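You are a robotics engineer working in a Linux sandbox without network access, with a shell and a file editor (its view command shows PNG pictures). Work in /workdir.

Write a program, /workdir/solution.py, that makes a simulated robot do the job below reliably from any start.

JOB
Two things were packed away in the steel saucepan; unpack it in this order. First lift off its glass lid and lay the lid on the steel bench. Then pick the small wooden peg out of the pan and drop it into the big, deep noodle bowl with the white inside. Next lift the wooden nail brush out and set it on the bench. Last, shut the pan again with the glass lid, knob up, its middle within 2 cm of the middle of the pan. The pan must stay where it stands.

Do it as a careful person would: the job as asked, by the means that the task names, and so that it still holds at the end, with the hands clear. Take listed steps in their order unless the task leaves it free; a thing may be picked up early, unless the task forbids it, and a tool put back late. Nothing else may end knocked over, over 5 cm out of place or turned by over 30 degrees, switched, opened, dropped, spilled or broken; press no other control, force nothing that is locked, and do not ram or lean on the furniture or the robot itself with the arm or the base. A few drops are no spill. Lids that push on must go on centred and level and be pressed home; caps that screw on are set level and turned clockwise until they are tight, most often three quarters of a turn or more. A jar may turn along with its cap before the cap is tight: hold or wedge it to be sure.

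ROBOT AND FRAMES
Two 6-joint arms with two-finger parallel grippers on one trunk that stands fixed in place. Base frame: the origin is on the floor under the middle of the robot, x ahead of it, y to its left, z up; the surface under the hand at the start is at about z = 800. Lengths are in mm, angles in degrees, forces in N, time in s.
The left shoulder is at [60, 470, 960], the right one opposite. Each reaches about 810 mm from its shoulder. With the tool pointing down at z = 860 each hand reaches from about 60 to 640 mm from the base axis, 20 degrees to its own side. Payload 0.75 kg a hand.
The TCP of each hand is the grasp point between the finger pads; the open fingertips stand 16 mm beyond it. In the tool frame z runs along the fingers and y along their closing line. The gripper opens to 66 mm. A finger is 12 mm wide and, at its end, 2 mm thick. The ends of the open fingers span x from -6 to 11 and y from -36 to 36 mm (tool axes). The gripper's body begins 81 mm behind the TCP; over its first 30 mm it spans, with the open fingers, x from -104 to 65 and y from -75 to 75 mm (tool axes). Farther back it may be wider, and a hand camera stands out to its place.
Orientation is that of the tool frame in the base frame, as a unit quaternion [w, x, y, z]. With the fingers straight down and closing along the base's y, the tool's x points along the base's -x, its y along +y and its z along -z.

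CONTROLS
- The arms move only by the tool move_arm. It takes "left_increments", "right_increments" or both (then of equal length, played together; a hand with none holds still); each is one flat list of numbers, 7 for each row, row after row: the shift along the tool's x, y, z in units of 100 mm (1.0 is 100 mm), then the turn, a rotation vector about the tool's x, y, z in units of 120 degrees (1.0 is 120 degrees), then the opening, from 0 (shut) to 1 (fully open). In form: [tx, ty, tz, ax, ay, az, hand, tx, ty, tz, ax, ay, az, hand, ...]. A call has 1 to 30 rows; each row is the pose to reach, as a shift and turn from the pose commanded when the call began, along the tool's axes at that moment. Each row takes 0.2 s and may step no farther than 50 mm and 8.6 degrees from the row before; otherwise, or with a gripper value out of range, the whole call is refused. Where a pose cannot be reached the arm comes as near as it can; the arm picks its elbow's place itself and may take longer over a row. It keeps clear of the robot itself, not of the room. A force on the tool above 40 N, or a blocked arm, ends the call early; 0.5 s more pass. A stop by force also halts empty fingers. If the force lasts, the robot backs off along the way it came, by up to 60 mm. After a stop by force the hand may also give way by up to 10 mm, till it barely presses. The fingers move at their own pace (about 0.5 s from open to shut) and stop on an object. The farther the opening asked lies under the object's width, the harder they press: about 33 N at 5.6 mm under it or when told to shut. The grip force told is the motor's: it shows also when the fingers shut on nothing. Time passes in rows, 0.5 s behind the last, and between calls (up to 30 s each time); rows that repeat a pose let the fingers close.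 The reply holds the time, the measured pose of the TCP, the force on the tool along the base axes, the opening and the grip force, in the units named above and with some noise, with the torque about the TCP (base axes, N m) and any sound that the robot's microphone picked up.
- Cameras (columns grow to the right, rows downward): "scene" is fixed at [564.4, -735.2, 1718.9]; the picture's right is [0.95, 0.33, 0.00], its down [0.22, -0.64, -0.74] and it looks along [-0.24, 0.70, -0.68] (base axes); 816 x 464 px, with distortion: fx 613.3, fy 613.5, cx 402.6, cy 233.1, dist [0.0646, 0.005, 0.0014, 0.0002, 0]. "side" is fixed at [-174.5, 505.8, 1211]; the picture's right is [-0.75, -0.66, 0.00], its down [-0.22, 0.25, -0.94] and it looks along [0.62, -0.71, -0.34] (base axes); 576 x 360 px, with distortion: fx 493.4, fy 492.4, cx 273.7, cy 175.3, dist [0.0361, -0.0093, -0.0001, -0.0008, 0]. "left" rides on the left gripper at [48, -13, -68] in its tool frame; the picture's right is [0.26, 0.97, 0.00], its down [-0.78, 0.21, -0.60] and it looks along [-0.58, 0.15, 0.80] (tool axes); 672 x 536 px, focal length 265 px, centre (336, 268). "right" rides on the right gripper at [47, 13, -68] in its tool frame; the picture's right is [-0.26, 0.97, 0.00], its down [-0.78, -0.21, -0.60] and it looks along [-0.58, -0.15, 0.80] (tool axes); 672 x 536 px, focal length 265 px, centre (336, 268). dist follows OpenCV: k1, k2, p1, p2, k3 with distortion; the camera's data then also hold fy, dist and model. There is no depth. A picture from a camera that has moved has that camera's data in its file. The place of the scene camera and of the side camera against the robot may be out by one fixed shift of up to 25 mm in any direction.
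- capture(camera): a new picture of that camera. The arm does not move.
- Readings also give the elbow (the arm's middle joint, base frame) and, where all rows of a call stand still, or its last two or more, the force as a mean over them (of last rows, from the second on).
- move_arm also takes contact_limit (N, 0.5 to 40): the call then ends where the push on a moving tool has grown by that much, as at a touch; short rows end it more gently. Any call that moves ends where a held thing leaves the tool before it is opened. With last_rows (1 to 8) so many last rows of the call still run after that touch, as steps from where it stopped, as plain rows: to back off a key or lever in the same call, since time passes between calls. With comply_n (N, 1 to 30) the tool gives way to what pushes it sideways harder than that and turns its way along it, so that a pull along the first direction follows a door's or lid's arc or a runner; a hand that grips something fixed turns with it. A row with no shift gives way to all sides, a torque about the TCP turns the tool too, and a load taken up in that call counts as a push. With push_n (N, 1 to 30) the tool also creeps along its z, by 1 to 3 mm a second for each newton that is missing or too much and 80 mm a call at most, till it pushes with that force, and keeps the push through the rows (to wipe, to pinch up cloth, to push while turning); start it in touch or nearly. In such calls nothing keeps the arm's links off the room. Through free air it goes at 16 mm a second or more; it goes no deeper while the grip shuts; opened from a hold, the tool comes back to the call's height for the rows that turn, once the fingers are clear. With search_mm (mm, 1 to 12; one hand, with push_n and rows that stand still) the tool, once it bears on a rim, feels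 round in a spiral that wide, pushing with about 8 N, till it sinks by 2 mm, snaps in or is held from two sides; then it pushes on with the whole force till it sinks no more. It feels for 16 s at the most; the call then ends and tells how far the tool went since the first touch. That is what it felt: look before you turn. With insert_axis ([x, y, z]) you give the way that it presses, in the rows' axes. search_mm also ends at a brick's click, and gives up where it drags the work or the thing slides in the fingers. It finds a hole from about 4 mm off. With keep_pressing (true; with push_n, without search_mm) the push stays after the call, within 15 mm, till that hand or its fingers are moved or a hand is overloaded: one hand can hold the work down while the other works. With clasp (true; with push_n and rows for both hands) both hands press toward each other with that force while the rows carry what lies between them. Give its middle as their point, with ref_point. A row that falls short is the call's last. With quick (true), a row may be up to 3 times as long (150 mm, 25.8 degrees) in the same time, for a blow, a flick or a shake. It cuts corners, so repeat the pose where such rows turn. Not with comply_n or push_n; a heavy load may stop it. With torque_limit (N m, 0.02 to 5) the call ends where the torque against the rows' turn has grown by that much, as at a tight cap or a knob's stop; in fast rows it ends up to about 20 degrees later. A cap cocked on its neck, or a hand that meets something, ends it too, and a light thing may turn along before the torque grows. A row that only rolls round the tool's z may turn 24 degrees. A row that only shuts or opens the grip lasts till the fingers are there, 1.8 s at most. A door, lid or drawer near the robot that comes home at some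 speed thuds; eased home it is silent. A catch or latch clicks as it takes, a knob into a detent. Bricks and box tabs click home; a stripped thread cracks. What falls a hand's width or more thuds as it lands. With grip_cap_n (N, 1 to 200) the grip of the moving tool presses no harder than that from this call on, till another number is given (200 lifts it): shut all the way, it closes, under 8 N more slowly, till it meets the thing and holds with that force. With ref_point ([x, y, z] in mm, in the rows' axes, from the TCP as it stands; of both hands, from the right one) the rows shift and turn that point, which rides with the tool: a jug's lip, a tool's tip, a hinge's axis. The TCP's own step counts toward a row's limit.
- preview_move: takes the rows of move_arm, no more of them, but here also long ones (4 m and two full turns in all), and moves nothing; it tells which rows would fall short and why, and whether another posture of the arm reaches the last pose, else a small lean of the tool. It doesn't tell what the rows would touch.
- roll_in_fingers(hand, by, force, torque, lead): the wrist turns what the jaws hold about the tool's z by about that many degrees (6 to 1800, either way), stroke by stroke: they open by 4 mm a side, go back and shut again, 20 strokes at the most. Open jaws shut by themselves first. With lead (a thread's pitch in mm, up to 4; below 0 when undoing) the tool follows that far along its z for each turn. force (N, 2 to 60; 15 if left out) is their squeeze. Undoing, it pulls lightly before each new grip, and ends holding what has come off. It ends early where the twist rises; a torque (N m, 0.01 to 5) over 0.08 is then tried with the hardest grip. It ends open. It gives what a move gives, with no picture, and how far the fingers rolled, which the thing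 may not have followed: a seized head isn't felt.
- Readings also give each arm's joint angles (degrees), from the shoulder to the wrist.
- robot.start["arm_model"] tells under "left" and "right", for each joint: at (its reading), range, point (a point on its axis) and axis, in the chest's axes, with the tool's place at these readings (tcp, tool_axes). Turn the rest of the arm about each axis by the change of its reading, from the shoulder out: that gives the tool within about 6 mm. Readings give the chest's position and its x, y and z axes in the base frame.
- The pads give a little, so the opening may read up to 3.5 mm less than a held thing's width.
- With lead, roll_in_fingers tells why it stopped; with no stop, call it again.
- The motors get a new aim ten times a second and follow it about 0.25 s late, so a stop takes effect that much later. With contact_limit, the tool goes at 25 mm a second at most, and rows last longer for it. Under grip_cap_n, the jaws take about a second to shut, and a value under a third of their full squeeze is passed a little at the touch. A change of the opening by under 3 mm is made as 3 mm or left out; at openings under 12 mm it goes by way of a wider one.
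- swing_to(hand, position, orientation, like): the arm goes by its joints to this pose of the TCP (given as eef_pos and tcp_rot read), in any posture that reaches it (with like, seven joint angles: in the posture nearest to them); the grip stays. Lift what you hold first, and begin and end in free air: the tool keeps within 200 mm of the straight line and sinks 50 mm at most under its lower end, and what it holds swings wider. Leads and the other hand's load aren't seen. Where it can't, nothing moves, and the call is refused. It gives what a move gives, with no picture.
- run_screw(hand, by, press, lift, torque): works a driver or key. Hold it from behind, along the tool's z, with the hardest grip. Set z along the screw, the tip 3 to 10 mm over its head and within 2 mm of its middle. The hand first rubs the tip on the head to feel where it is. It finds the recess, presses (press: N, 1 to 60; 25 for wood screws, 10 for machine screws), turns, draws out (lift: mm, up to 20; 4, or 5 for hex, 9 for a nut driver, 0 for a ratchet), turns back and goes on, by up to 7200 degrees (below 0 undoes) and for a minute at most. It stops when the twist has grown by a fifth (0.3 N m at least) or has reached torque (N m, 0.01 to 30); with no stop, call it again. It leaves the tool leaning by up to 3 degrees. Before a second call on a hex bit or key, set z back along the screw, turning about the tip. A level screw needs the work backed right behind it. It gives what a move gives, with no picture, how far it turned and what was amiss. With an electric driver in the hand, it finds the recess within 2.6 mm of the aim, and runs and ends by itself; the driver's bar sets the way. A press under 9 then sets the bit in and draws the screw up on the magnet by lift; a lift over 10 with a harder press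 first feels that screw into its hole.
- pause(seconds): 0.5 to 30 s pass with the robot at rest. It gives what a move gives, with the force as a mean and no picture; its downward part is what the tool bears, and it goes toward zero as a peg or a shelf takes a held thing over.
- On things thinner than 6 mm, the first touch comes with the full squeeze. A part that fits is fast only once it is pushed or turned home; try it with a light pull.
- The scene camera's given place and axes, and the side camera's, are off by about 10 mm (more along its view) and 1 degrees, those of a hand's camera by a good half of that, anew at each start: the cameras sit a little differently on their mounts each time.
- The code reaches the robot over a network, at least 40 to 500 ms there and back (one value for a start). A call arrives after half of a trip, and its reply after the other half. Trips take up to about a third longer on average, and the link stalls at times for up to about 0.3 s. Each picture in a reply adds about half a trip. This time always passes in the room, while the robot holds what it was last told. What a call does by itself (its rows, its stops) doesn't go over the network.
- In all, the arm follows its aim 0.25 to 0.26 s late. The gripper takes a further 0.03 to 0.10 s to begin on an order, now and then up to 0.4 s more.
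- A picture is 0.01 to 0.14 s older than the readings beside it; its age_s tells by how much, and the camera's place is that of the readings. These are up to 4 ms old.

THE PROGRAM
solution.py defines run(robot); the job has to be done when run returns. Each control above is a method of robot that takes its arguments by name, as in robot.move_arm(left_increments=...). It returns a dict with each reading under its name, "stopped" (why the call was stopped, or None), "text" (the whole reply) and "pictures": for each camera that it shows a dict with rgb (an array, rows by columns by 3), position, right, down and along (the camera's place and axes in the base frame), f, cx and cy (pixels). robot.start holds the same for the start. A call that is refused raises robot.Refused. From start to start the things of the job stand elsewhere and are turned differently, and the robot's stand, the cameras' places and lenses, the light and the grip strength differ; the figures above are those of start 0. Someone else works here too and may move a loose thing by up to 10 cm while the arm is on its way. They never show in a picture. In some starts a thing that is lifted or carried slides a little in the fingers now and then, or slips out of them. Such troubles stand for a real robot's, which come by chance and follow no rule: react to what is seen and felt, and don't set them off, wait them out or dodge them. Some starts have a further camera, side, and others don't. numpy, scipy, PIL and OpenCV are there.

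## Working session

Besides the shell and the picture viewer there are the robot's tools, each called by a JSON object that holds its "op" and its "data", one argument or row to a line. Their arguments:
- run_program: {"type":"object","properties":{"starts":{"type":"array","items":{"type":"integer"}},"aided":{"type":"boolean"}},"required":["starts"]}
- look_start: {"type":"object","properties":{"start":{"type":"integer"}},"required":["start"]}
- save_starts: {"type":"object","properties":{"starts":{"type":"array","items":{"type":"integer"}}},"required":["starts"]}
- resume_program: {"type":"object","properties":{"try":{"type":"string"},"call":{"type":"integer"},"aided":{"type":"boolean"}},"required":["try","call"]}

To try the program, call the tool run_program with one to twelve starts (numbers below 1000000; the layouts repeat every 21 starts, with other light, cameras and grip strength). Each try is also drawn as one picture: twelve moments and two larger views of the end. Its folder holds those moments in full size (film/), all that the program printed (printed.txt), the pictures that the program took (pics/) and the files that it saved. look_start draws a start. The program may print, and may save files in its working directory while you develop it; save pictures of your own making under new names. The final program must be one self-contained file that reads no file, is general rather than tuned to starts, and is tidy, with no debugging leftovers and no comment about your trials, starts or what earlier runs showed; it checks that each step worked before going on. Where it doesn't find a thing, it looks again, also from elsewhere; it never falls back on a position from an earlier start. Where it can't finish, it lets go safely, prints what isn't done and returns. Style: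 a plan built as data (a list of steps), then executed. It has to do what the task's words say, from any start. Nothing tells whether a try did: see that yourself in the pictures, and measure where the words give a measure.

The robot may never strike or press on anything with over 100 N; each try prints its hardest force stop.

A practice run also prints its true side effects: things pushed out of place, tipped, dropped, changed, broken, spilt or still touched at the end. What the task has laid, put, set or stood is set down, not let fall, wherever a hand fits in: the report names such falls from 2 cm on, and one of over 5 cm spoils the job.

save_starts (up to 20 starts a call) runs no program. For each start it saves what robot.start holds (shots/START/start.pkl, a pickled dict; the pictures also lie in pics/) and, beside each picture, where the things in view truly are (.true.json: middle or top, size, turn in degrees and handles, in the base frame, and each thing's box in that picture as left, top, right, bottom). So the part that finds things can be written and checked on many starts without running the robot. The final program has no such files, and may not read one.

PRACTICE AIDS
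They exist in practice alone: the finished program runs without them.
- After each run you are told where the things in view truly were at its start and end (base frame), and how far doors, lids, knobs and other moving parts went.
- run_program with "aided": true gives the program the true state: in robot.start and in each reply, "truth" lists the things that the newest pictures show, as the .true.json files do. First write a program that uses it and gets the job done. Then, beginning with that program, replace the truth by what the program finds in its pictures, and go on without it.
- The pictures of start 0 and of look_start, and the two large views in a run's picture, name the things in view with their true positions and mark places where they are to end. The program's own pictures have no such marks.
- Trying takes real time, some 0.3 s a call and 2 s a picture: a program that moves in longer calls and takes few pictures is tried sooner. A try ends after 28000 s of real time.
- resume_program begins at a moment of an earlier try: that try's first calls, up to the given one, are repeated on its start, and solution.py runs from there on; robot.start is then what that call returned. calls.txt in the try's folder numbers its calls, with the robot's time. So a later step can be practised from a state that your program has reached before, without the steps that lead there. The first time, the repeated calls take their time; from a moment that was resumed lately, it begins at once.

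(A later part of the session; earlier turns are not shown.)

```bash
cd /workdir && wc -l src/*.py && cat src/10_geometry.py src/20_pictures.py
```

```text
   64 src/10_geometry.py
   97 src/20_pictures.py
   76 src/30_round.py
  153 src/40_wood.py
  253 src/50_arm.py
  487 src/60_job.py
 1130 total
"""Unpack the saucepan: lid to the bench, peg into the bowl, brush to the bench, lid back on.

Lengths are in mm and angles in degrees, in the base frame unless said otherwise.
"""
from collections import namedtuple
from itertools import product

import cv2
import numpy as np
from scipy.ndimage import map_coordinates, maximum_filter
from scipy.spatial.transform import Rotation

BENCH_Z = 800.0
UP = np.array([0.0, 0.0, 1.0])


# ---------------------------------------------------------------- geometry

def norm(vector):
    return float(np.linalg.norm(vector))


def unit(vectors):
    return vectors / (np.linalg.norm(vectors, axis=-1, keepdims=True) + 1e-9)


def apart(a, b):
    """Distance between two points as seen from above."""
    return norm(np.subtract(a[:2], b[:2]))


def at_height(point, z):
    return np.array([point[0], point[1], z], float)


def turn(vector):
    return Rotation.from_rotvec(vector, degrees=True).as_matrix()


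def turn_vector(matrix):
    return Rotation.from_matrix(matrix).as_rotvec(degrees=True)


def angle_between(a, b):
    return float(np.degrees(np.arctan2(norm(np.cross(a, b)), np.dot(a, b))))


def turn_between(a, b):
    """The shortest turn that takes direction a to direction b."""
    return turn(unit(np.cross(a, b)) * angle_between(a, b))


def heading(vector):
    return float(np.degrees(np.arctan2(vector[1], vector[0])))


def direction(yaw):
    return np.array([np.cos(np.radians(yaw)), np.sin(np.radians(yaw)), 0.0])


def wrap(angle):
    return (angle + 180) % 360 - 180


# ---------------------------------------------------------------- pictures

# Where a thing was seen, which way it points, how well the picture fits it (0 to 1), and in what shape.
Sighting = namedtuple("Sighting", "centre axis quality shape", defaults=[None])


def sample(image, pixels):
    return map_coordinates(image, [pixels[..., 1], pixels[..., 0]], order=1, mode="nearest")


def curve_normals(curve):
    tangent = unit(np.gradient(curve, axis=0))
    return np.c_[tangent[:, 1], -tangent[:, 0]]


class View:
    """A hand camera's picture with the camera's place and its right, down and along axes."""

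    def __init__(self, picture, eye, axes):
        self.eye, self.axes = eye, axes
        self.focal = picture["f"]
        self.centre = np.array([picture["cx"], picture["cy"]]) - 0.5
        self.rgb = cv2.GaussianBlur(np.asarray(picture["rgb"], np.float32), (0, 0), 0.8)
        self.light = np.log(self.rgb.mean(axis=2) + 20)
        self.warmth = np.log((self.rgb[..., 0] + 20) / (self.rgb[..., 2] + 20))
        self.clear = np.zeros_like(self.light)
        self.clear[3:-3, 3:-3] = 1

    def project(self, points):
        local = (points - self.eye) @ self.axes.T
        return local[..., :2] / np.maximum(local[..., 2:], 1.0) * self.focal + self.centre

    def hide(self, polygon):
        """Leave out of account what lies behind a polygon in space."""
        corners = [np.clip(self.project(polygon), -9999, 9999).astype(np.int32)]
        cv2.fillPoly(self.clear, corners, 0)
        cv2.polylines(self.clear, corners, True, 0, 7)

    def shows(self, points):
        return sample(self.clear, self.project(points)) > 0.5


class TopView:
    """A square of a level plane around a point, resampled from a view."""

    def __init__(self, view, middle, reach, cell):
        steps = np.arange(-round(reach / cell), round(reach / cell) + 1) * cell
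        x, y = np.meshgrid(steps, steps)
        self.points = middle + np.dstack([x, y, np.zeros_like(x)])
        self.pixels = np.clip(view.project(self.points), -9, 9999).astype(np.float32)
        self.clear = self.of(view.clear) > 0.99

    def of(self, image):
        return cv2.remap(image, self.pixels, None, cv2.INTER_LINEAR, borderMode=cv2.BORDER_REPLICATE)


def nearest_edges(view, pixels, normals, signs, reach):
    """Offsets along the normals to the likeliest edges, and where there is one.

    A sign of 1 asks for an edge that brightens along the normal, -1 darkens, 0 either.
    """
    steps = np.arange(-reach - 1.5, reach + 1.51, 0.5)
    profile = sample(view.light, pixels[:, None] + steps[:, None] * normals[:, None])
    slope = (profile[:, 4:] - profile[:, :-4]) / 2
    slope = np.where(signs[:, None] == 0, abs(slope), slope * signs[:, None])
    before, here, after, steps = slope[:, :-2], slope[:, 1:-1], slope[:, 2:], steps[3:-3]
    merit = (here >= before) * (here > after) * (here > 0.02) * np.minimum(here, 0.06 + 0.1 * here)
    merit *= np.exp(-0.5 * (steps / reach) ** 2)
    best = np.arange(len(pixels)), merit.argmax(axis=1)
    bend = np.minimum(before[best] - 2 * here[best] + after[best], -1e-9)
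    found = (merit[best] > 0) & (sample(view.clear, pixels) > 0.5)
    return np.where(found, steps[best[1]] + (before[best] - after[best]) / bend / 4, 0.0), found


def fit_outline(view, outline, signs, values, spread, reaches):
    """Tune values till the pixel curves outline(values) lie on the picture's edges.

    The values are expected within spread of zero. Also tells which curve points met an edge.
    """
    values, spread = np.array(values, float), np.asarray(spread, float)
    for reach in reaches:
        curves = outline(values)
        pixels = np.vstack(curves)
        normals = np.vstack([curve_normals(curve) for curve in curves])
        offsets, found = nearest_edges(view, pixels, normals, np.repeat(signs, [len(c) for c in curves]), reach)
        effect = np.stack([((np.vstack(outline(values + step)) - pixels) * normals).sum(axis=1) / 0.05
                           for step in 0.05 * np.eye(len(values))], axis=1)
        misses = offsets
        for _ in range(5):
            weighted = effect.T * found / (1 + (misses / max(0.7, reach / 3)) ** 2)
            change = np.linalg.solve(weighted @ effect + np.diag(4 / spread ** 2),
                                     weighted @ offsets - 4 * values / spread ** 2)
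            misses = offsets - effect @ change
        values += change
    return values, found & (abs(misses) < 1.5)
```

```bash
cd /workdir && cat src/50_arm.py
```

```text
# ---------------------------------------------------------------- arms

class Setback(Exception):
    """An attempt went wrong in a way that another attempt may mend."""


class Unfinished(Exception):
    """A step cannot be done."""


FULL_GAP = 66.0
TIP = np.array([2.5, 0.0, 16.0])  # between the fingertips, in the tool frame
WRIST = np.array([0.0, 0.0, -200.0])
ARM_LENGTH = 606.0  # from shoulder to wrist
WRIST_REACH = 550.0  # farther from the shoulder, joint friction reads as a large force
DOWN = np.diag([-1.0, 1.0, -1.0])
JOINTS = [0, 1, 3, 4, 5, 6]
JOINT_LAG = np.radians([0.05, 0.65, 0.45, 0.1, 0.25, 0.15])  # by which friction holds a joint back


def hand_rotation(yaw, pointing=-UP):
    """The tool turned by yaw from closing along y, then leant till it points the given way."""
    return turn_between(-UP, pointing) @ turn([0, 0, yaw]) @ DOWN


def hand_yaw(rotation):
    return heading(-turn_between(rotation[:, 2], -UP) @ rotation[:, 0])


def on_fingers(points, gap):
    """Points given from one finger's inner face, placed on each of the fingers in the tool frame."""
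    return [(np.array(points, float) + [0, gap / 2, 0]) * [1, side, 1] for side in (-1, 1)]


def finger_edges(gap):
    """The edges of the fingers that stand out against the background in the hand's camera."""
    ends = [[[13.8, 14.5, -14], [7.3, 2.5, 16]], [[7.3, 0, 16], [-2.3, 0, 16]], [[-2.3, 0, 16], [-16, 3.7, -24]]]
    return [np.linspace(*edge, count)[1:-1] for finger in on_fingers(ends, gap)
            for edge, count in zip(finger, (26, 11, 26))]


def finger_shadows(gap):
    return on_fingers([[16, 19, -25], [7.3, 2.5, 16], [7.3, 0, 16], [-2.3, 0, 16],
                       [-26, 6, -54], [10, 50, -60], [22, 40, -40]], gap)


def hand_hull(gap):
    """Points on the outside of the fingers, the gripper's body, its bracket and its camera."""
    fingers = on_fingers([[7, 3, 16], [-3, 3, 16], [14, 15, -14], [-13, 15, -14], [-13, 0, -14], [21, 26, -45],
                          [-23, 26, -45], [22, 28, -62], [-25, 28, -62], [22, 28, -78], [-25, 28, -78]], gap)
    body = on_fingers([[30, 75, -81], [0, 75, -81], [-30, 75, -81], [-70, 25, -85], [-104, 25, -95],
                       [56, 22, -64], [65, 22, -81]], 0)
    return np.vstack(fingers + body)


def in_short_steps(pose, aims):
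    """The aims that follow on a pose, with more of them between where one row would not get there."""
    for aim in aims:
        shift, twist = aim[0] - pose[0], turn_vector(aim[1] @ pose[1].T)
        count = int(max(norm(shift) / 48, norm(twist) / 8.2)) + 1
        for share in np.arange(1, count + 1) / count:
            yield pose[0] + share * shift, turn(share * twist) @ pose[1]
        pose = aim


class Arm:
    """One arm with its gripper and camera."""

    def __init__(self, robot, side):
        self.robot, self.side = robot, side
        start, model = robot.start, robot.start["arm_model"][side]
        chest = np.array(start["chest position"])
        self.pivots = np.array(model["point"])[JOINTS] + chest
        self.hinges = unit(np.array(model["axis"])[JOINTS])
        self.home = np.array(model["tcp"]) + chest, Rotation.from_matrix(np.transpose(model["tool_axes"])).as_matrix()
        self.shoulder = self.pivots[1]
        self.outward = np.sign(self.shoulder[1])
        self.zero, self.lag, self.tilt = np.array(model["at"])[JOINTS], np.zeros(6), np.zeros(3)
        self.read(start)
        self.gap_asked = min(self.gap, FULL_GAP)
        self.holding = None
        mirror = np.diag([1.0, self.outward, 1.0])
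        axes = [[0.2562, 0.9666, 0.0], [-0.7757, 0.2054, -0.5968], [-0.5769, 0.153, 0.8024]]
        self.stated_mount = (mirror @ [47.6, -12.7, -68.0],
                             np.diag([self.outward, 1.0, 1.0]) @ Rotation.from_matrix(axes).as_matrix() @ mirror)
        self.mount, self.mount_quality = self.stated_mount, 0.0
        if side in start["pictures"]:
            self.calibrate(start["pictures"][side])

    # Kinematics, with the joint angles counted from those at the start.

    def pose_at(self, joints):
        rotation, shift, hinges, pivots = np.eye(3), np.zeros(3), [], []
        for hinge, pivot, bend in zip(self.hinges, self.pivots, turn(self.hinges * np.degrees(joints)[:, None])):
            hinges.append(rotation @ hinge)
            pivots.append(rotation @ pivot + shift)
            rotation, shift = rotation @ bend, shift + rotation @ (pivot - bend @ pivot)
        position = rotation @ self.home[0] + shift
        jacobian = np.hstack([np.cross(hinges, position - np.array(pivots)), hinges]).T
        return position, rotation @ self.home[1], jacobian

    def joints_for(self, position, rotation, joints):
        for _ in range(6):
            here, turned, jacobian = self.pose_at(joints)
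            miss = np.r_[position - here, np.radians(turn_vector(rotation @ turned.T))]
            joints = joints + np.clip(np.linalg.lstsq(jacobian, miss, rcond=None)[0], -0.2, 0.2)
        return joints

    def bearing(self, point):
        return heading(point - self.shoulder)

    def overreach(self, positions, rotations):
        return np.linalg.norm(positions + rotations @ WRIST - self.shoulder, axis=-1) - WRIST_REACH

    def strain(self, positions, rotations):
        """How far tool poses overstretch the arm, and bend its wrist too little or too much."""
        wrist = positions + rotations @ WRIST - self.shoulder
        span = np.linalg.norm(wrist, axis=-1)
        forearm = np.arcsin(wrist[..., 2] / span) - np.arccos(np.minimum(span / ARM_LENGTH, 1))
        tool = np.arctan2(rotations[..., 2, 2], (rotations[..., :2, 2] * unit(wrist[..., :2])).sum(axis=-1))
        return np.maximum(span - WRIST_REACH, 0) + np.maximum(abs(np.degrees(forearm - tool) - 70) - 50, 0)

    def askew(self, position):
        """The turn from how the hand is read to how it truly stands."""
        return turn(turn([0, 0, self.bearing(position)]) @ self.tilt)

    def true_up(self, seen, true):
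        """Learn the hand's tilt from a direction as its camera saw it and as it truly is."""
        self.tilt += turn_vector(turn_between(seen, true)) @ turn([0, 0, self.bearing(self.position)])
        self.rotation = self.askew(self.position) @ self.pose_at(self.joints)[1]

    # Moving.

    def read(self, reply):
        rotation = Rotation.from_quat(np.roll(reply[f"{self.side}_tcp_rot"], -1)).as_matrix()
        self.position = np.array(reply[f"{self.side}_eef_pos"], float)
        self.rotation = self.askew(self.position) @ rotation
        self.force = np.array(reply[f"{self.side}_ft_force"], float)
        self.gap = reply[f"{self.side}_finger_gap"]
        rough = np.radians(np.array(reply[f"{self.side}_joint angles"])[JOINTS] - self.zero)
        self.joints = self.joints_for(self.position, rotation, rough)

    def aim(self):
        """The pose that the arm is being told to hold."""
        return self.pose_at(self.joints + self.lag)[:2]

    def play(self, aims):
        """Command one pose after the other."""
        position, rotation = self.aim()
        aims = list(in_short_steps((position, rotation), aims))
        for first in range(0, len(aims), 30):
            rows = [[*(rotation.T @ (there - position) / 100), *(turn_vector(rotation.T @ turned) / 120),
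                     self.gap_asked / FULL_GAP] for there, turned in aims[first:first + 30]]
            reply = self.robot.move_arm(**{f"{self.side}_increments": np.ravel(rows).tolist()})
            position, rotation = aims[first:first + 30][-1]
            self.read(reply)
            self.lag = np.clip(self.joints_for(position, rotation, self.joints) - self.joints, -0.1, 0.1)
            if reply["stopped"] or any("out of reach" in name for name in reply):
                self.lag = np.zeros(6)
            if reply["stopped"]:
                raise Setback(reply["stopped"])

    def move(self, position, rotation=None, speed=200.0):
        """Go in a straight line, leading each joint by what friction will hold it back."""
        rotation = self.rotation if rotation is None else rotation
        yaws = [self.bearing(place) + wrap(hand_yaw(turned) - self.bearing(place))
                for place, turned in ((self.position, self.rotation), (position, rotation))]
        swing = abs(yaws[1] - yaws[0]) + angle_between(self.rotation[:, 2], rotation[:, 2])
        count = int(np.ceil(1.25 * max(norm(position - self.position) / (0.2 * speed), swing / 6.5, 0.1)))
        joints, lag, run, aims = self.joints, self.lag, np.zeros(6), []
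        for time in np.arange(1, count + 1) / count:
            share = time * (0.5 + 1.5 * time - time ** 2)
            pointing = unit(self.rotation[:, 2] * (1 - share) + rotation[:, 2] * share)
            there = self.position + share * (position - self.position)
            turned = self.askew(there).T @ hand_rotation(yaws[0] + share * (yaws[1] - yaws[0]), pointing)
            step = self.joints_for(there, turned, joints) - joints
            way = np.sign(step)
            needed = way * np.clip(way * lag, JOINT_LAG, JOINT_LAG + 0.012)
            lag = lag + np.clip((needed - lag) * np.minimum(abs(step) / 0.003, 1), -0.025, 0.025)
            run = np.where(run * step > 0, run + step, step)
            joints = joints + step
            lead = self.pose_at(joints)[2] @ lag
            aims.append((there + lead[:3], turn(np.degrees(lead[3:])) @ turned))
        self.play(aims + aims[-1:])
        sliding = np.sign(run) * (run + self.joints - joints) > 0.004
        self.lag = np.where(sliding, np.sign(run) * JOINT_LAG, self.lag)

    def settle(self, position, rotation=None, speed=200.0, within=2.0):
        """Move, and correct till the readings agree."""
        rotation = self.rotation if rotation is None else rotation
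        for _ in range(4):
            self.move(position, rotation, speed)
            if norm(position - self.position) <= within:
                break

    def nudge(self, shift):
        position, rotation = self.aim()
        self.play([(position + shift, rotation)] * 2)

    def touch_down(self, goal, way=-UP):
        """Creep along a way to the goal. Where the hand stalls on something before, ease off and tell so."""
        step = 2.5
        left, forces = [np.dot(goal - self.position, way)], [self.force[2]]
        while left[-1] > step / 2 and len(left) * step < left[0] + 30:
            aside = goal - self.position - left[-1] * way
            self.nudge(step * way + np.clip(aside / 2, -1, 1))
            left.append(np.dot(goal - self.position, way))
            forces.append(self.force[2])
            if len(left) > 2:
                stall = 2 * step - (left[-3] - left[-1])
                if forces[-1] > 22 or (stall > 2.5 and forces[-1] > max(10, forces[-3] + 4)):
                    self.play([self.pose_at(self.joints)[:2]] * 2)
                    return True
        return False

    def set_gap(self, gap):
        self.gap_asked = min(gap, FULL_GAP)
        self.play([self.aim()] * 3)

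    # Seeing.

    def calibrate(self, picture):
        """Find how the camera sits on the hand from where the open fingers show in its picture."""
        if self.gap < FULL_GAP - 2 or self.mount_quality > 0.95:
            return
        eye, axes = self.stated_mount
        view, edges, signs = View(picture, eye, axes), finger_edges(self.gap), np.repeat([1, -1], 3)
        outward = np.vstack([3 * sign * curve_normals(view.project(edge)) for edge, sign in zip(edges, signs)])
        shifts = np.array(list(product(np.arange(-18, 18.1, 1.5), repeat=3)))
        pixels = view.project(np.vstack(edges) - shifts[:, None])
        contrast = np.clip(sample(view.light, pixels + outward) - sample(view.light, pixels - outward), -0.4, 0.4)

        def outline(values):
            return [view.project(eye + (edge - eye - values[:3]) @ turn(values[3:]).T) for edge in edges]

        values, met = fit_outline(view, outline, signs, [*shifts[contrast.mean(axis=1).argmax()], 0, 0, 0],
                                  (30, 30, 30, 1.5, 1.5, 1.5), (8, 5, 3, 2))
        if met.mean() > max(self.mount_quality, 0.6):
            self.mount, self.mount_quality = (eye + values[:3], axes @ turn(values[3:])), met.mean()

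    def look(self):
        picture = self.robot.capture(camera=self.side)["pictures"][self.side]
        self.calibrate(picture)
        stated = Rotation.from_matrix([picture["right"], picture["down"], picture["along"]]).as_matrix()
        rotation = stated.T @ self.stated_mount[1]
        position = picture["position"] - rotation @ self.stated_mount[0]
        rotation = self.askew(position) @ rotation
        view = View(picture, position + rotation @ self.mount[0], self.mount[1] @ rotation.T)
        for shadow in finger_shadows(self.gap):
            view.hide(position + shadow @ rotation.T)
        return view
```

```bash
cd /workdir && cat src/60_job.py
```

```text
# ---------------------------------------------------------------- the job

PAN_FLOOR_Z = BENCH_Z + 9
PAN_DEPTH = 90.0
BOWL_RIM_Z = BENCH_Z + 85
KNOB_OVER_FOOT = 53.0
KNOB_OVER_PAN_FLOOR = 135.5
TRAVEL_Z = BENCH_Z + 190  # at this height an empty hand clears all that stands on the bench's front
DROP_REACH = 705.0
LIFTING_SPEED = 40.0
ATTEMPTS = 8

LEAST_QUALITY = {"lid": 0.62, "pan": 0.6, "bowl": 0.75, "peg": 0.35, "brush": 0.64}
LEAST_QUALITY_ELSEWHERE = 0.62

# The opening to come down with, how deep the fingertips go under the sighted point, the slant
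# that they may have, the gaps that the thing leaves when held, how far its foot is under the
# sighted point, and the room it needs.
Grip = namedtuple("Grip", "opening depth slant gaps foot room")
GRIPS = {LID_RINGS: Grip(FULL_GAP, 12.5, 5, (30, 44), KNOB_OVER_FOOT, 105.0),
         PEG: Grip(32.0, 8.0, 12, (5, 21), PEG.height, 48.0),
         UPRIGHT: Grip(52.0, 20.0, 24, (24, 46), BRUSH_HEIGHT, 68.0),
         ON_SIDE: Grip(50.0, 23.0, 22, (24, 46), BRUSH_HEIGHT, 68.0),
         ON_BACK: Grip(48.0, 31.0, 18, (24, 46), BRUSH_HEIGHT, 68.0)}

# An upright cone that the hand must keep off: the middle and the radius of its top, and by how much
# it narrows for each mm downward. Where it narrows at all it is a vessel, open from above.
Obstacle = namedtuple("Obstacle", "top radius flare")


def clearance(points, target, obstacle):
    """Distance of the points from an obstacle, below zero where they cut into it."""
    over = points[..., 2] - obstacle.top[2]
    out = (np.linalg.norm(points[..., :2] - obstacle.top[:2], axis=-1)
           - obstacle.radius - obstacle.flare * np.minimum(over, 0))
    if obstacle.flare and apart(target, obstacle.top) < obstacle.radius - 8:
        out = -6 - out
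    return np.hypot(np.maximum(out, 0), np.maximum(over, 0)) + np.minimum(np.maximum(out, over), 0)


class Job:
    """What has been seen of the things, and the actions that the plan is made of."""

    def __init__(self, robot):
        self.robot = robot
        self.arms = [Arm(robot, "left"), Arm(robot, "right")]
        self.seen = {}
        self.picked_at = None

    # Choosing arms and poses.

    def nearest_arm(self, point):
        return min(self.arms, key=lambda arm: apart(arm.shoulder, point))

    def other_arm(self, arm):
        return self.arms[1 - self.arms.index(arm)]

    def grip(self, name):
        return GRIPS[self.seen[name].shape]

    def obstacles(self, but):
        found = []
        for name, (centre, axis, _, _) in self.seen.items():
            if name == but:
                continue
            if name == "pan":
                found.append(Obstacle(centre + PAN_DEPTH * unit(axis + UP), 90, 0.04))
            elif name == "bowl":
                found.append(Obstacle(centre, 95, 0.35))
            elif name == "lid":
                found += [Obstacle(centre + 6 * axis, 20, 0), Obstacle(centre - 28 * axis, 90, 0)]
            elif name == "brush":
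                found += [Obstacle(centre + along * axis, 17, 0) for along in (-30, -15, 0, 15, 30)]
        return found

    def hand_pose(self, arm, name, tips, yaws, rise, slant=30, upward=-UP):
        """The handiest tool pose with the fingertips at one of some points, best the first, and its cost.

        It keeps off the other things, is in reach also when raised by rise, has one fingertip over
        the other by little more than the angle slant, and the tool's direction upward near the vertical.
        """
        tips = np.reshape(tips, (-1, 1, 1, 3))
        bearing = arm.bearing(tips[0, 0, 0])
        leans = np.array([lean * direction(bearing - 90 + way) for lean in range(0, 51, 4)
                          for way in (range(0, 360, 20) if 0 < lean < 30 else [0])])
        rotations = turn(leans)[:, None] @ np.array([hand_rotation(yaw) for yaw in yaws])
        positions = tips - rotations @ TIP
        hull = positions[..., None, :] + hand_hull(self.grip(name).opening) @ rotations.swapaxes(-1, -2)
        room = np.min([clearance(hull, tips[0, 0, 0], obstacle).min(axis=-1) for obstacle in self.obstacles(name)], axis=0)
        twist, slants = abs(wrap(np.array(yaws) - bearing)), np.degrees(np.arcsin(abs(rotations[..., 2, 1])))
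        cost = (np.degrees(np.arccos(np.clip(rotations[..., 2, :] @ upward, -1, 1))) / 10
                + twist / 120 + np.maximum(twist - 150, 0)
                + 1.5 * slants / slant + np.maximum(slants - slant, 0) / 2
                + np.linalg.norm(tips - tips[0], axis=-1) / 8
                + np.maximum(arm.strain(positions, rotations), arm.strain(positions + rise * UP, rotations)) / 2
                + np.maximum(9 - room, 0) ** 2 / 12)
        best = np.unravel_index(cost.argmin(), cost.shape)
        return positions[best], rotations[best[1:]], cost[best]

    # Getting about.

    def rise(self, arm, height=TRAVEL_Z, speed=150.0):
        """Go straight up, and near the top draw in as far as the arm's reach demands."""
        if arm.position[2] < height - 8:
            above = at_height(arm.position, height)
            inward = 1.2 * max(arm.overreach(above, arm.rotation) - 10, 0) * direction(arm.bearing(above))
            if norm(inward) > 0 and arm.position[2] < BENCH_Z + 110:
                arm.move(at_height(above, BENCH_Z + 130), speed=speed)
            arm.settle(above - inward, speed=speed, within=8)

    def park(self, arm):
        rest = np.array([250.0, arm.shoulder[1], BENCH_Z + 290])
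        if norm(arm.position - rest) > 30:
            self.rise(arm)
            arm.move(rest, DOWN)

    def look_at(self, arm, point, distance):
        """Take a picture with the tool aimed at a point from a distance, as upright as it reaches."""
        self.park(self.other_arm(arm))
        for lean in range(0, 51, 3):
            rotation = turn(lean * direction(arm.bearing(point) - 90)) @ DOWN
            position = point - distance * rotation[:, 2]
            position[2] = max(position[2], TRAVEL_Z)
            if arm.overreach(position, rotation) <= 0:
                break
        self.rise(arm)
        if not arm.holding:
            arm.gap_asked = FULL_GAP
        if norm(position - arm.position) > 15 or norm(turn_vector(rotation @ arm.rotation.T)) > 6:
            arm.move(position, rotation)
        return arm.look()

    # Finding things.

    def floor_under(self, point):
        """The point that a small thing at this place lies on."""
        pan, bowl = self.seen["pan"], self.seen["bowl"]
        if apart(point, pan.centre) < 84:
            return at_height(point, pan.centre[2] - np.dot(pan.axis[:2], (point - pan.centre)[:2]))
        return at_height(point, BENCH_Z + (15 if apart(point, bowl.centre) < 60 else 0))

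    def fits(self, view, name, near, reach):
        if name == "lid":
            heights = (PAN_FLOOR_Z + KNOB_OVER_PAN_FLOOR, BENCH_Z + KNOB_OVER_FOOT)
            return [fit for z in heights if z < view.eye[2] - 70
                    for fit in find_round(view, LID_RINGS, at_height(near, z), reach, lean=10)]
        if name == "pan":  # the shut lid told its axis better than its own rim does
            axis = self.seen["pan"].axis
            return [fit._replace(axis=axis) if angle_between(fit.axis, axis) < 3 else fit
                    for fit in find_round(view, PAN_RINGS, at_height(near, PAN_FLOOR_Z), reach, lean=5)]
        if name == "bowl":
            return [fit for fit in find_round(view, BOWL_RINGS, at_height(near, BOWL_RIM_Z), reach, lean=4)
                    if is_white_inside(view, fit) and apart(fit.centre, self.seen["pan"].centre) > 150]
        return {"peg": find_peg, "brush": find_brush}[name](view, self.floor_under(near), reach)

    def spot(self, view, name, near, reach, least=0.0):
        """Look for a thing in a picture, within reach of a place. Notes and returns what is found."""
        best = max(self.fits(view, name, near, reach), key=lambda fit: fit.quality, default=None)
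        if best is None or best.quality < max(least, LEAST_QUALITY[name]):
            return None
        self.seen[name] = best
        return best

    def locate(self, name):
        """Find a thing, first where it is expected and then all along the bench. Returns the view of it."""
        places = [np.array([x, y, BENCH_Z]) for x in (370, 460) for y in (150, -150, 380, -380, 0, 580, -580)]
        expected = self.seen.get(name, self.seen["pan"] if name in ("peg", "brush") else None)
        if expected:
            view = self.look_at(self.nearest_arm(expected.centre), expected.centre, 170)
            if self.spot(view, name, expected.centre, 140):
                return view
            places.sort(key=lambda place: apart(place, expected.centre))
        elif name == "bowl":
            places.sort(key=lambda place: apart(place, self.seen["pan"].centre) < 120)
        for place in places:
            view = self.look_at(self.nearest_arm(place), place, 320)
            if self.spot(view, name, place, 220, LEAST_QUALITY_ELSEWHERE):
                return view
        raise Unfinished(f"the {name} is nowhere to be seen")

    def level_hand(self, name):
        """Learn how a hand is tilted from how a thing seems to drift as the hand draws away from it."""
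        for _ in range(3):
            self.locate(name)
            arm, hands, things = self.nearest_arm(self.seen[name].centre), [], []
            for distance in (250, 0, 250):
                near = self.seen[name].centre
                if self.spot(self.look_at(arm, near, distance), name, near, 60):
                    hands.append(arm.position)
                    things.append(self.seen[name].centre)
            if len(things) == 3 and apart(things[0], things[2]) < 6:
                travel = hands[2] - hands[1]
                arm.true_up(travel - (things[2] - things[1]), travel)
                return

    def free_spots(self, arm, middle, room):
        """Bare places on the bench around the middle, with the room to spare at each."""
        points, radii = bench_room(self.look_at(arm, at_height(middle, BENCH_Z), 330), middle, 330)
        points, radii = points[::5, ::5].reshape(-1, 3), radii[::5, ::5].ravel()
        for obstacle in self.obstacles(None):
            radii = np.minimum(radii, np.linalg.norm((points - obstacle.top)[:, :2], axis=1) - obstacle.radius)
        return points[radii >= room], radii[radii >= room] - room

    def bench_spot(self, arm, name):
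        """A bare place for a thing near the pan, well within the arm's reach."""
        pan = self.seen["pan"].centre
        for ahead, aside in ((0, 290), (50, 280), (20, 420), (0, -150)):
            points, spare = self.free_spots(arm, pan + [ahead, aside * arm.outward, 0], self.grip(name).room)
            choices = [(apart(point, pan) - 4 * min(extra, 25), tuple(point)) for point, extra in zip(points, spare)
                       if apart(point, arm.shoulder) < 500 and point[0] > pan[0]]
            if choices:
                return np.array(min(choices)[1])
        raise Unfinished(f"the bench has no room for the {name}")

    def relay_spot(self, giver, taker):
        """A bare place where one arm can lay the peg down for the other, and its yaw there."""
        for ahead in (0, 60):
            points, spare = self.free_spots(taker, np.array([self.seen["pan"].centre[0] + ahead, 0, 0]), GRIPS[PEG].room)
            choices = []
            for point, extra in list(zip(points, spare))[::2]:
                if max(apart(point, arm.shoulder) for arm in self.arms) < 660:
                    yaw = taker.bearing(point)
                    cost = (self.hand_pose(giver, "peg", point, (yaw, yaw + 180), 110)[2]
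                            + self.hand_pose(taker, "peg", point, (yaw,), 110, GRIPS[PEG].slant)[2])
                    choices.append((cost - min(extra, 25) / 6, tuple(point), yaw))
            if choices:
                return np.array(min(choices)[1]), min(choices)[2]
        raise Unfinished("the bench has no room to pass the peg from hand to hand")

    def pan_under_lid(self, view):
        """The pan's floor as seen through the lid, and how far from it the lid's axis would have it."""
        lid = self.seen["lid"]
        foot = lid.centre - KNOB_OVER_PAN_FLOOR * lid.axis
        floor = fit_round(view, PAN_RINGS[:1], foot, lid.axis, lean=2)
        return floor._replace(axis=lid.axis), foot - floor.centre

    def place_of(self, name):
        """Look for a thing and tell where it rests: in or on the pan, in the bowl or on the bench."""
        view = self.locate(name)
        thing, pan, bowl = self.seen[name], self.seen["pan"], self.seen["bowl"]
        if name != "lid":
            if apart(thing.centre, pan.centre) < 84:
                return "pan"
            return "bowl" if apart(thing.centre, bowl.centre) < 70 else "bench"
        if thing.centre[2] < BENCH_Z + KNOB_OVER_FOOT + 15:
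            return "bench" if angle_between(thing.axis, UP) < 8 else None
        floor, misfit = self.pan_under_lid(view)
        if floor.quality > 0.5 and norm(misfit) < 6:
            return "pan"
        # A lid that rides on the rim shows that the rim lies farther the other way than was thought.
        self.seen["pan"] = pan._replace(axis=unit(PAN_DEPTH * pan.axis - 1.5 * unit(at_height(misfit, 0))))
        return None

    # Handling things.

    def grasp_pose(self, arm, name, swing=180):
        """The tool pose to grip a thing in, turned by at most swing from how the hand is now."""
        thing, depth, now = self.seen[name], self.grip(name).depth, hand_yaw(arm.rotation)
        if name == "lid":
            return self.hand_pose(arm, name, thing.centre - depth * thing.axis, (0,), 60)[:2]
        tips = [thing.centre - depth * UP + along * thing.axis + across * np.cross(UP, thing.axis)
                for along in ((3, 12, 21) if name == "peg" else (0, -10, 10, -20, 20)) for across in (0, -3, 3)]
        yaws = [yaw for yaw in heading(thing.axis) + np.array([0, 180]) if abs(wrap(yaw - now)) <= swing]
        return self.hand_pose(arm, name, tips, yaws, 110, self.grip(name).slant)[:2]

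    def check_hold(self, arm, name):
        least, most = self.grip(name).gaps
        if not least <= arm.gap <= most:
            raise Setback(f"the {name} is not in the fingers")

    def close_in(self, arm, name):
        """Come near a thing in two stages, looking again at each. Returns the pose to grip it in."""
        position, rotation = self.grasp_pose(arm, name)
        high, near = max(BENCH_Z + 150, position[2] + 85), False
        for _ in range(10):
            over = self.grip(name).depth + 28 if near else high - position[2]
            arm.gap_asked = self.grip(name).opening
            arm.settle(position + over * rotation[:, 2] / rotation[2, 2], rotation, within=3)
            view, pan = arm.look(), self.seen["pan"].centre
            if name != "lid" and not near and apart(position, pan) < 100:
                self.spot(view, "pan", pan, 40)
                if name == "peg":
                    self.spot(view, "brush", pan, 60)
            if not self.spot(view, name, self.seen[name].centre, 130):
                raise Setback(f"the {name} is no longer where it was")
            before, (position, rotation) = position + rotation @ TIP, self.grasp_pose(arm, name, swing=90)
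            shift = apart(before, position + rotation @ TIP)
            if shift > 20 or norm(turn_vector(rotation @ arm.rotation.T)) > 25:
                self.rise(arm, high)
                (position, rotation), near = self.grasp_pose(arm, name), False
            elif near and shift < 7:
                return position, rotation
            else:
                near = True
        raise Setback(f"the {name} is not seen in one steady place")

    def pick(self, arm, name):
        """Grip a thing and lift it over the pan's rim. Returns which way is up on it, in the tool frame."""
        self.park(self.other_arm(arm))
        self.rise(arm)
        position, rotation = self.close_in(arm, name)
        grip, way = self.grip(name), rotation[:, 2]
        arm.settle(position - (grip.depth + 15) * way, rotation, speed=60, within=1.5)
        arm.move(position - (grip.depth + 6) * way, rotation, speed=30)
        to_floor = grip.foot - grip.depth < 5
        if arm.touch_down(position + 14 * to_floor * way, way):
            if arm.position[2] > position[2] + 15:
                raise Setback(f"the fingers met something before they were round the {name}")
            arm.settle(arm.position + 1.5 * UP, rotation, speed=5, within=1.2)
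        arm.set_gap(0)
        arm.holding, self.picked_at = name, (arm.position, arm.rotation)
        self.check_hold(arm, name)
        upward = arm.rotation.T @ self.seen[name].axis if name == "lid" else unit(arm.rotation[2] * [1, 0, 1])
        if name == "peg":
            arm.move(arm.position + 3 * UP - 6 * self.seen[name].axis, speed=15)
        self.rise(arm, self.carrying_height(name), speed=LIFTING_SPEED)
        self.check_hold(arm, name)
        return upward

    def carrying_height(self, name):
        return PAN_FLOOR_Z + PAN_DEPTH + 42 + max(self.grip(name).foot - self.grip(name).depth, 15)

    def carry(self, arm, position, rotation):
        """Take the held thing to above a tool pose."""
        height = self.carrying_height(arm.holding)
        self.rise(arm, height, speed=LIFTING_SPEED)
        arm.settle(at_height(position, height), rotation, speed=150, within=6)
        self.check_hold(arm, arm.holding)

    def let_go(self, arm):
        name, arm.holding = arm.holding, None
        self.seen[name] = self.seen[name]._replace(centre=arm.position + arm.rotation @ TIP + self.grip(name).depth * UP)
        arm.set_gap(self.grip(name).opening)
        self.rise(arm, max(TRAVEL_Z, arm.position[2] + 45))

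    def set_down(self, arm, position, rotation, doubt=18):
        """Lower the held thing till it rests within about doubt of a tool pose, and let go."""
        arm.move(position + doubt * UP, rotation, speed=90)
        touched = arm.touch_down(position - 22 * UP)
        self.check_hold(arm, arm.holding)
        if not touched:
            raise Setback(f"the {arm.holding} met nothing to rest on")
        self.let_go(arm)

    def put_on_bench(self, arm, name, spot=None, yaws=(0, -45, 45, -90, 90)):
        spot = self.bench_spot(arm, name) if spot is None else spot
        upward = self.pick(arm, name)
        grip = self.grip(name)
        position, rotation, _ = self.hand_pose(arm, name, spot + (grip.foot - grip.depth) * UP, yaws, 135, upward=upward)
        self.carry(arm, position, rotation)
        self.set_down(arm, position, rotation)

    def drop_pose(self, arm):
        bowl, yaws = self.seen["bowl"].centre, (arm.bearing(self.seen["bowl"].centre),)
        short = np.clip(apart(bowl, arm.shoulder) - 620, 0, 25) * direction(arm.bearing(bowl))
        poses = [self.hand_pose(arm, arm.holding, at_height(bowl - short, BOWL_RIM_Z + height), yaws, 60 - height)
                 for height in (-25, -10, 5, 20)]
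        return min(enumerate(poses), key=lambda pose: pose[1][2] + 0.3 * pose[0])[1][:2]

    def put_in_bowl(self, arm, name):
        """Drop a thing into the bowl; where that is out of the arm's reach, pass it to the other arm."""
        bowl, thing = self.seen["bowl"].centre, self.seen[name].centre
        taker = self.nearest_arm(bowl)
        if apart(thing, self.seen["pan"].centre) > 84 and apart(thing, taker.shoulder) < 660:
            arm = taker
        if apart(bowl, arm.shoulder) > DROP_REACH:
            spot, yaw = self.relay_spot(arm, taker)
            self.put_on_bench(arm, name, spot, (yaw, yaw + 180))
            return
        self.pick(arm, name)
        if not self.spot(self.look_at(arm, bowl, 170), "bowl", bowl, 140):
            self.locate("bowl")
            self.park(self.other_arm(arm))
        for _ in range(4):
            bowl = self.seen["bowl"].centre
            if apart(bowl, arm.shoulder) > DROP_REACH + 25:
                raise Setback("the bowl has been moved out of reach")
            self.carry(arm, *self.drop_pose(arm))
            self.spot(arm.look(), "bowl", bowl, 130)
            if apart(bowl, self.seen["bowl"].centre) < 20:
                break
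        arm.settle(*self.drop_pose(arm), speed=100, within=6)
        self.check_hold(arm, name)
        self.let_go(arm)
        self.seen[name] = self.seen[name]._replace(centre=at_height(self.seen["bowl"].centre, BENCH_Z + 60))

    def put_on_pan(self, arm, name):
        """Line the held lid up with the pan in the hand's picture, and seat it."""
        self.locate("pan")
        upward = self.pick(arm, name)
        pan, knob = self.seen["pan"], TIP - self.grip(name).depth * UP  # knob and upward are in the tool frame
        for stage in range(7):
            tilt = turn_between(arm.rotation @ upward, pan.axis)
            rotation = tilt @ arm.rotation
            position = pan.centre + KNOB_OVER_PAN_FLOOR * pan.axis - rotation @ knob
            if stage == 0:
                self.carry(arm, position, rotation)
            elif stage > 1 and apart(position, arm.position) < 2 and norm(turn_vector(tilt)) < 1.5:
                break
            else:
                arm.settle(position + 22 * UP, rotation, speed=40, within=1.5)
            view = arm.look()
            lid = fit_round(view, LID_RINGS, arm.position + arm.rotation @ knob, arm.rotation @ upward, lean=15)
            floor = fit_round(view, PAN_RINGS, pan.centre, pan.axis, lean=1)
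            if min(lid.quality, floor.quality) < 0.4:
                raise Setback("the lid and the pan are not seen one over the other")
            knob, upward = arm.rotation.T @ (lid.centre - arm.position), arm.rotation.T @ lid.axis
            pan = pan._replace(centre=floor.centre)
        self.set_down(arm, position, rotation, doubt=14)

    def recover(self):
        """Leave the hands empty and in free air; what one still holds goes back where it came from."""
        for arm in self.arms:
            if arm.holding:
                position, rotation = self.picked_at
                arm.set_gap(0)
                if arm.gap > 4 and norm(arm.position - position) > 6:
                    if apart(arm.position, position) > 15:
                        self.rise(arm, self.carrying_height(arm.holding))
                        arm.settle(at_height(position, arm.position[2]), rotation, speed=100)
                    arm.touch_down(position)
                self.let_go(arm)
            self.rise(arm)

    # The actions of the plan.

    def find_pan(self):
        self.level_hand("lid")
        self.seen["pan"], _ = self.pan_under_lid(self.locate("lid"))

    def find_bowl(self):
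        self.level_hand("bowl")
        self.locate("bowl")

    def bring(self, name, goal):
        """Put a thing at its goal, again and again till it is seen to rest there."""
        put = {"bench": self.put_on_bench, "bowl": self.put_in_bowl, "pan": self.put_on_pan}[goal]
        placed = False
        for attempt in range(ATTEMPTS + 1):
            try:
                self.recover()
                if self.place_of(name) == goal and (placed or goal == "bowl"):
                    return
                if attempt < ATTEMPTS:
                    placed = False
                    put(self.nearest_arm(self.seen[name].centre), name)
                    placed = True
            except (Setback, self.robot.Refused) as setback:
                print(f"Trying again: {setback}")
        raise Unfinished(f"the {name} could not be brought to the {goal}")

    def withdraw(self):
        for _ in range(3):
            try:
                self.recover()
                for arm in self.arms:
                    self.park(arm)
                return
            except (Setback, self.robot.Refused) as setback:
                print(f"Trying again: {setback}")
        print("The hands are not back at their resting places")


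Step = namedtuple("Step", "words action arguments")

PLAN = [
    Step("find the pan", Job.find_pan, ()),
    Step("find the bowl", Job.find_bowl, ()),
    Step("lay the lid on the bench", Job.bring, ("lid", "bench")),
    Step("see how the nail brush lies in the pan", Job.locate, ("brush",)),
    Step("drop the peg into the bowl", Job.bring, ("peg", "bowl")),
    Step("set the nail brush on the bench", Job.bring, ("brush", "bench")),
    Step("shut the pan with the lid", Job.bring, ("lid", "pan")),
]


def run(robot):
    job = Job(robot)
    for number, step in enumerate(PLAN):
        try:
            step.action(job, *step.arguments)
        except (Unfinished, Setback, robot.Refused) as trouble:
            print(f"Stopped: {trouble}")
            print("Not done: " + "; ".join(left.words for left in PLAN[number:]))
            break
        print(f"Done: {step.words}")
    job.withdraw()
```

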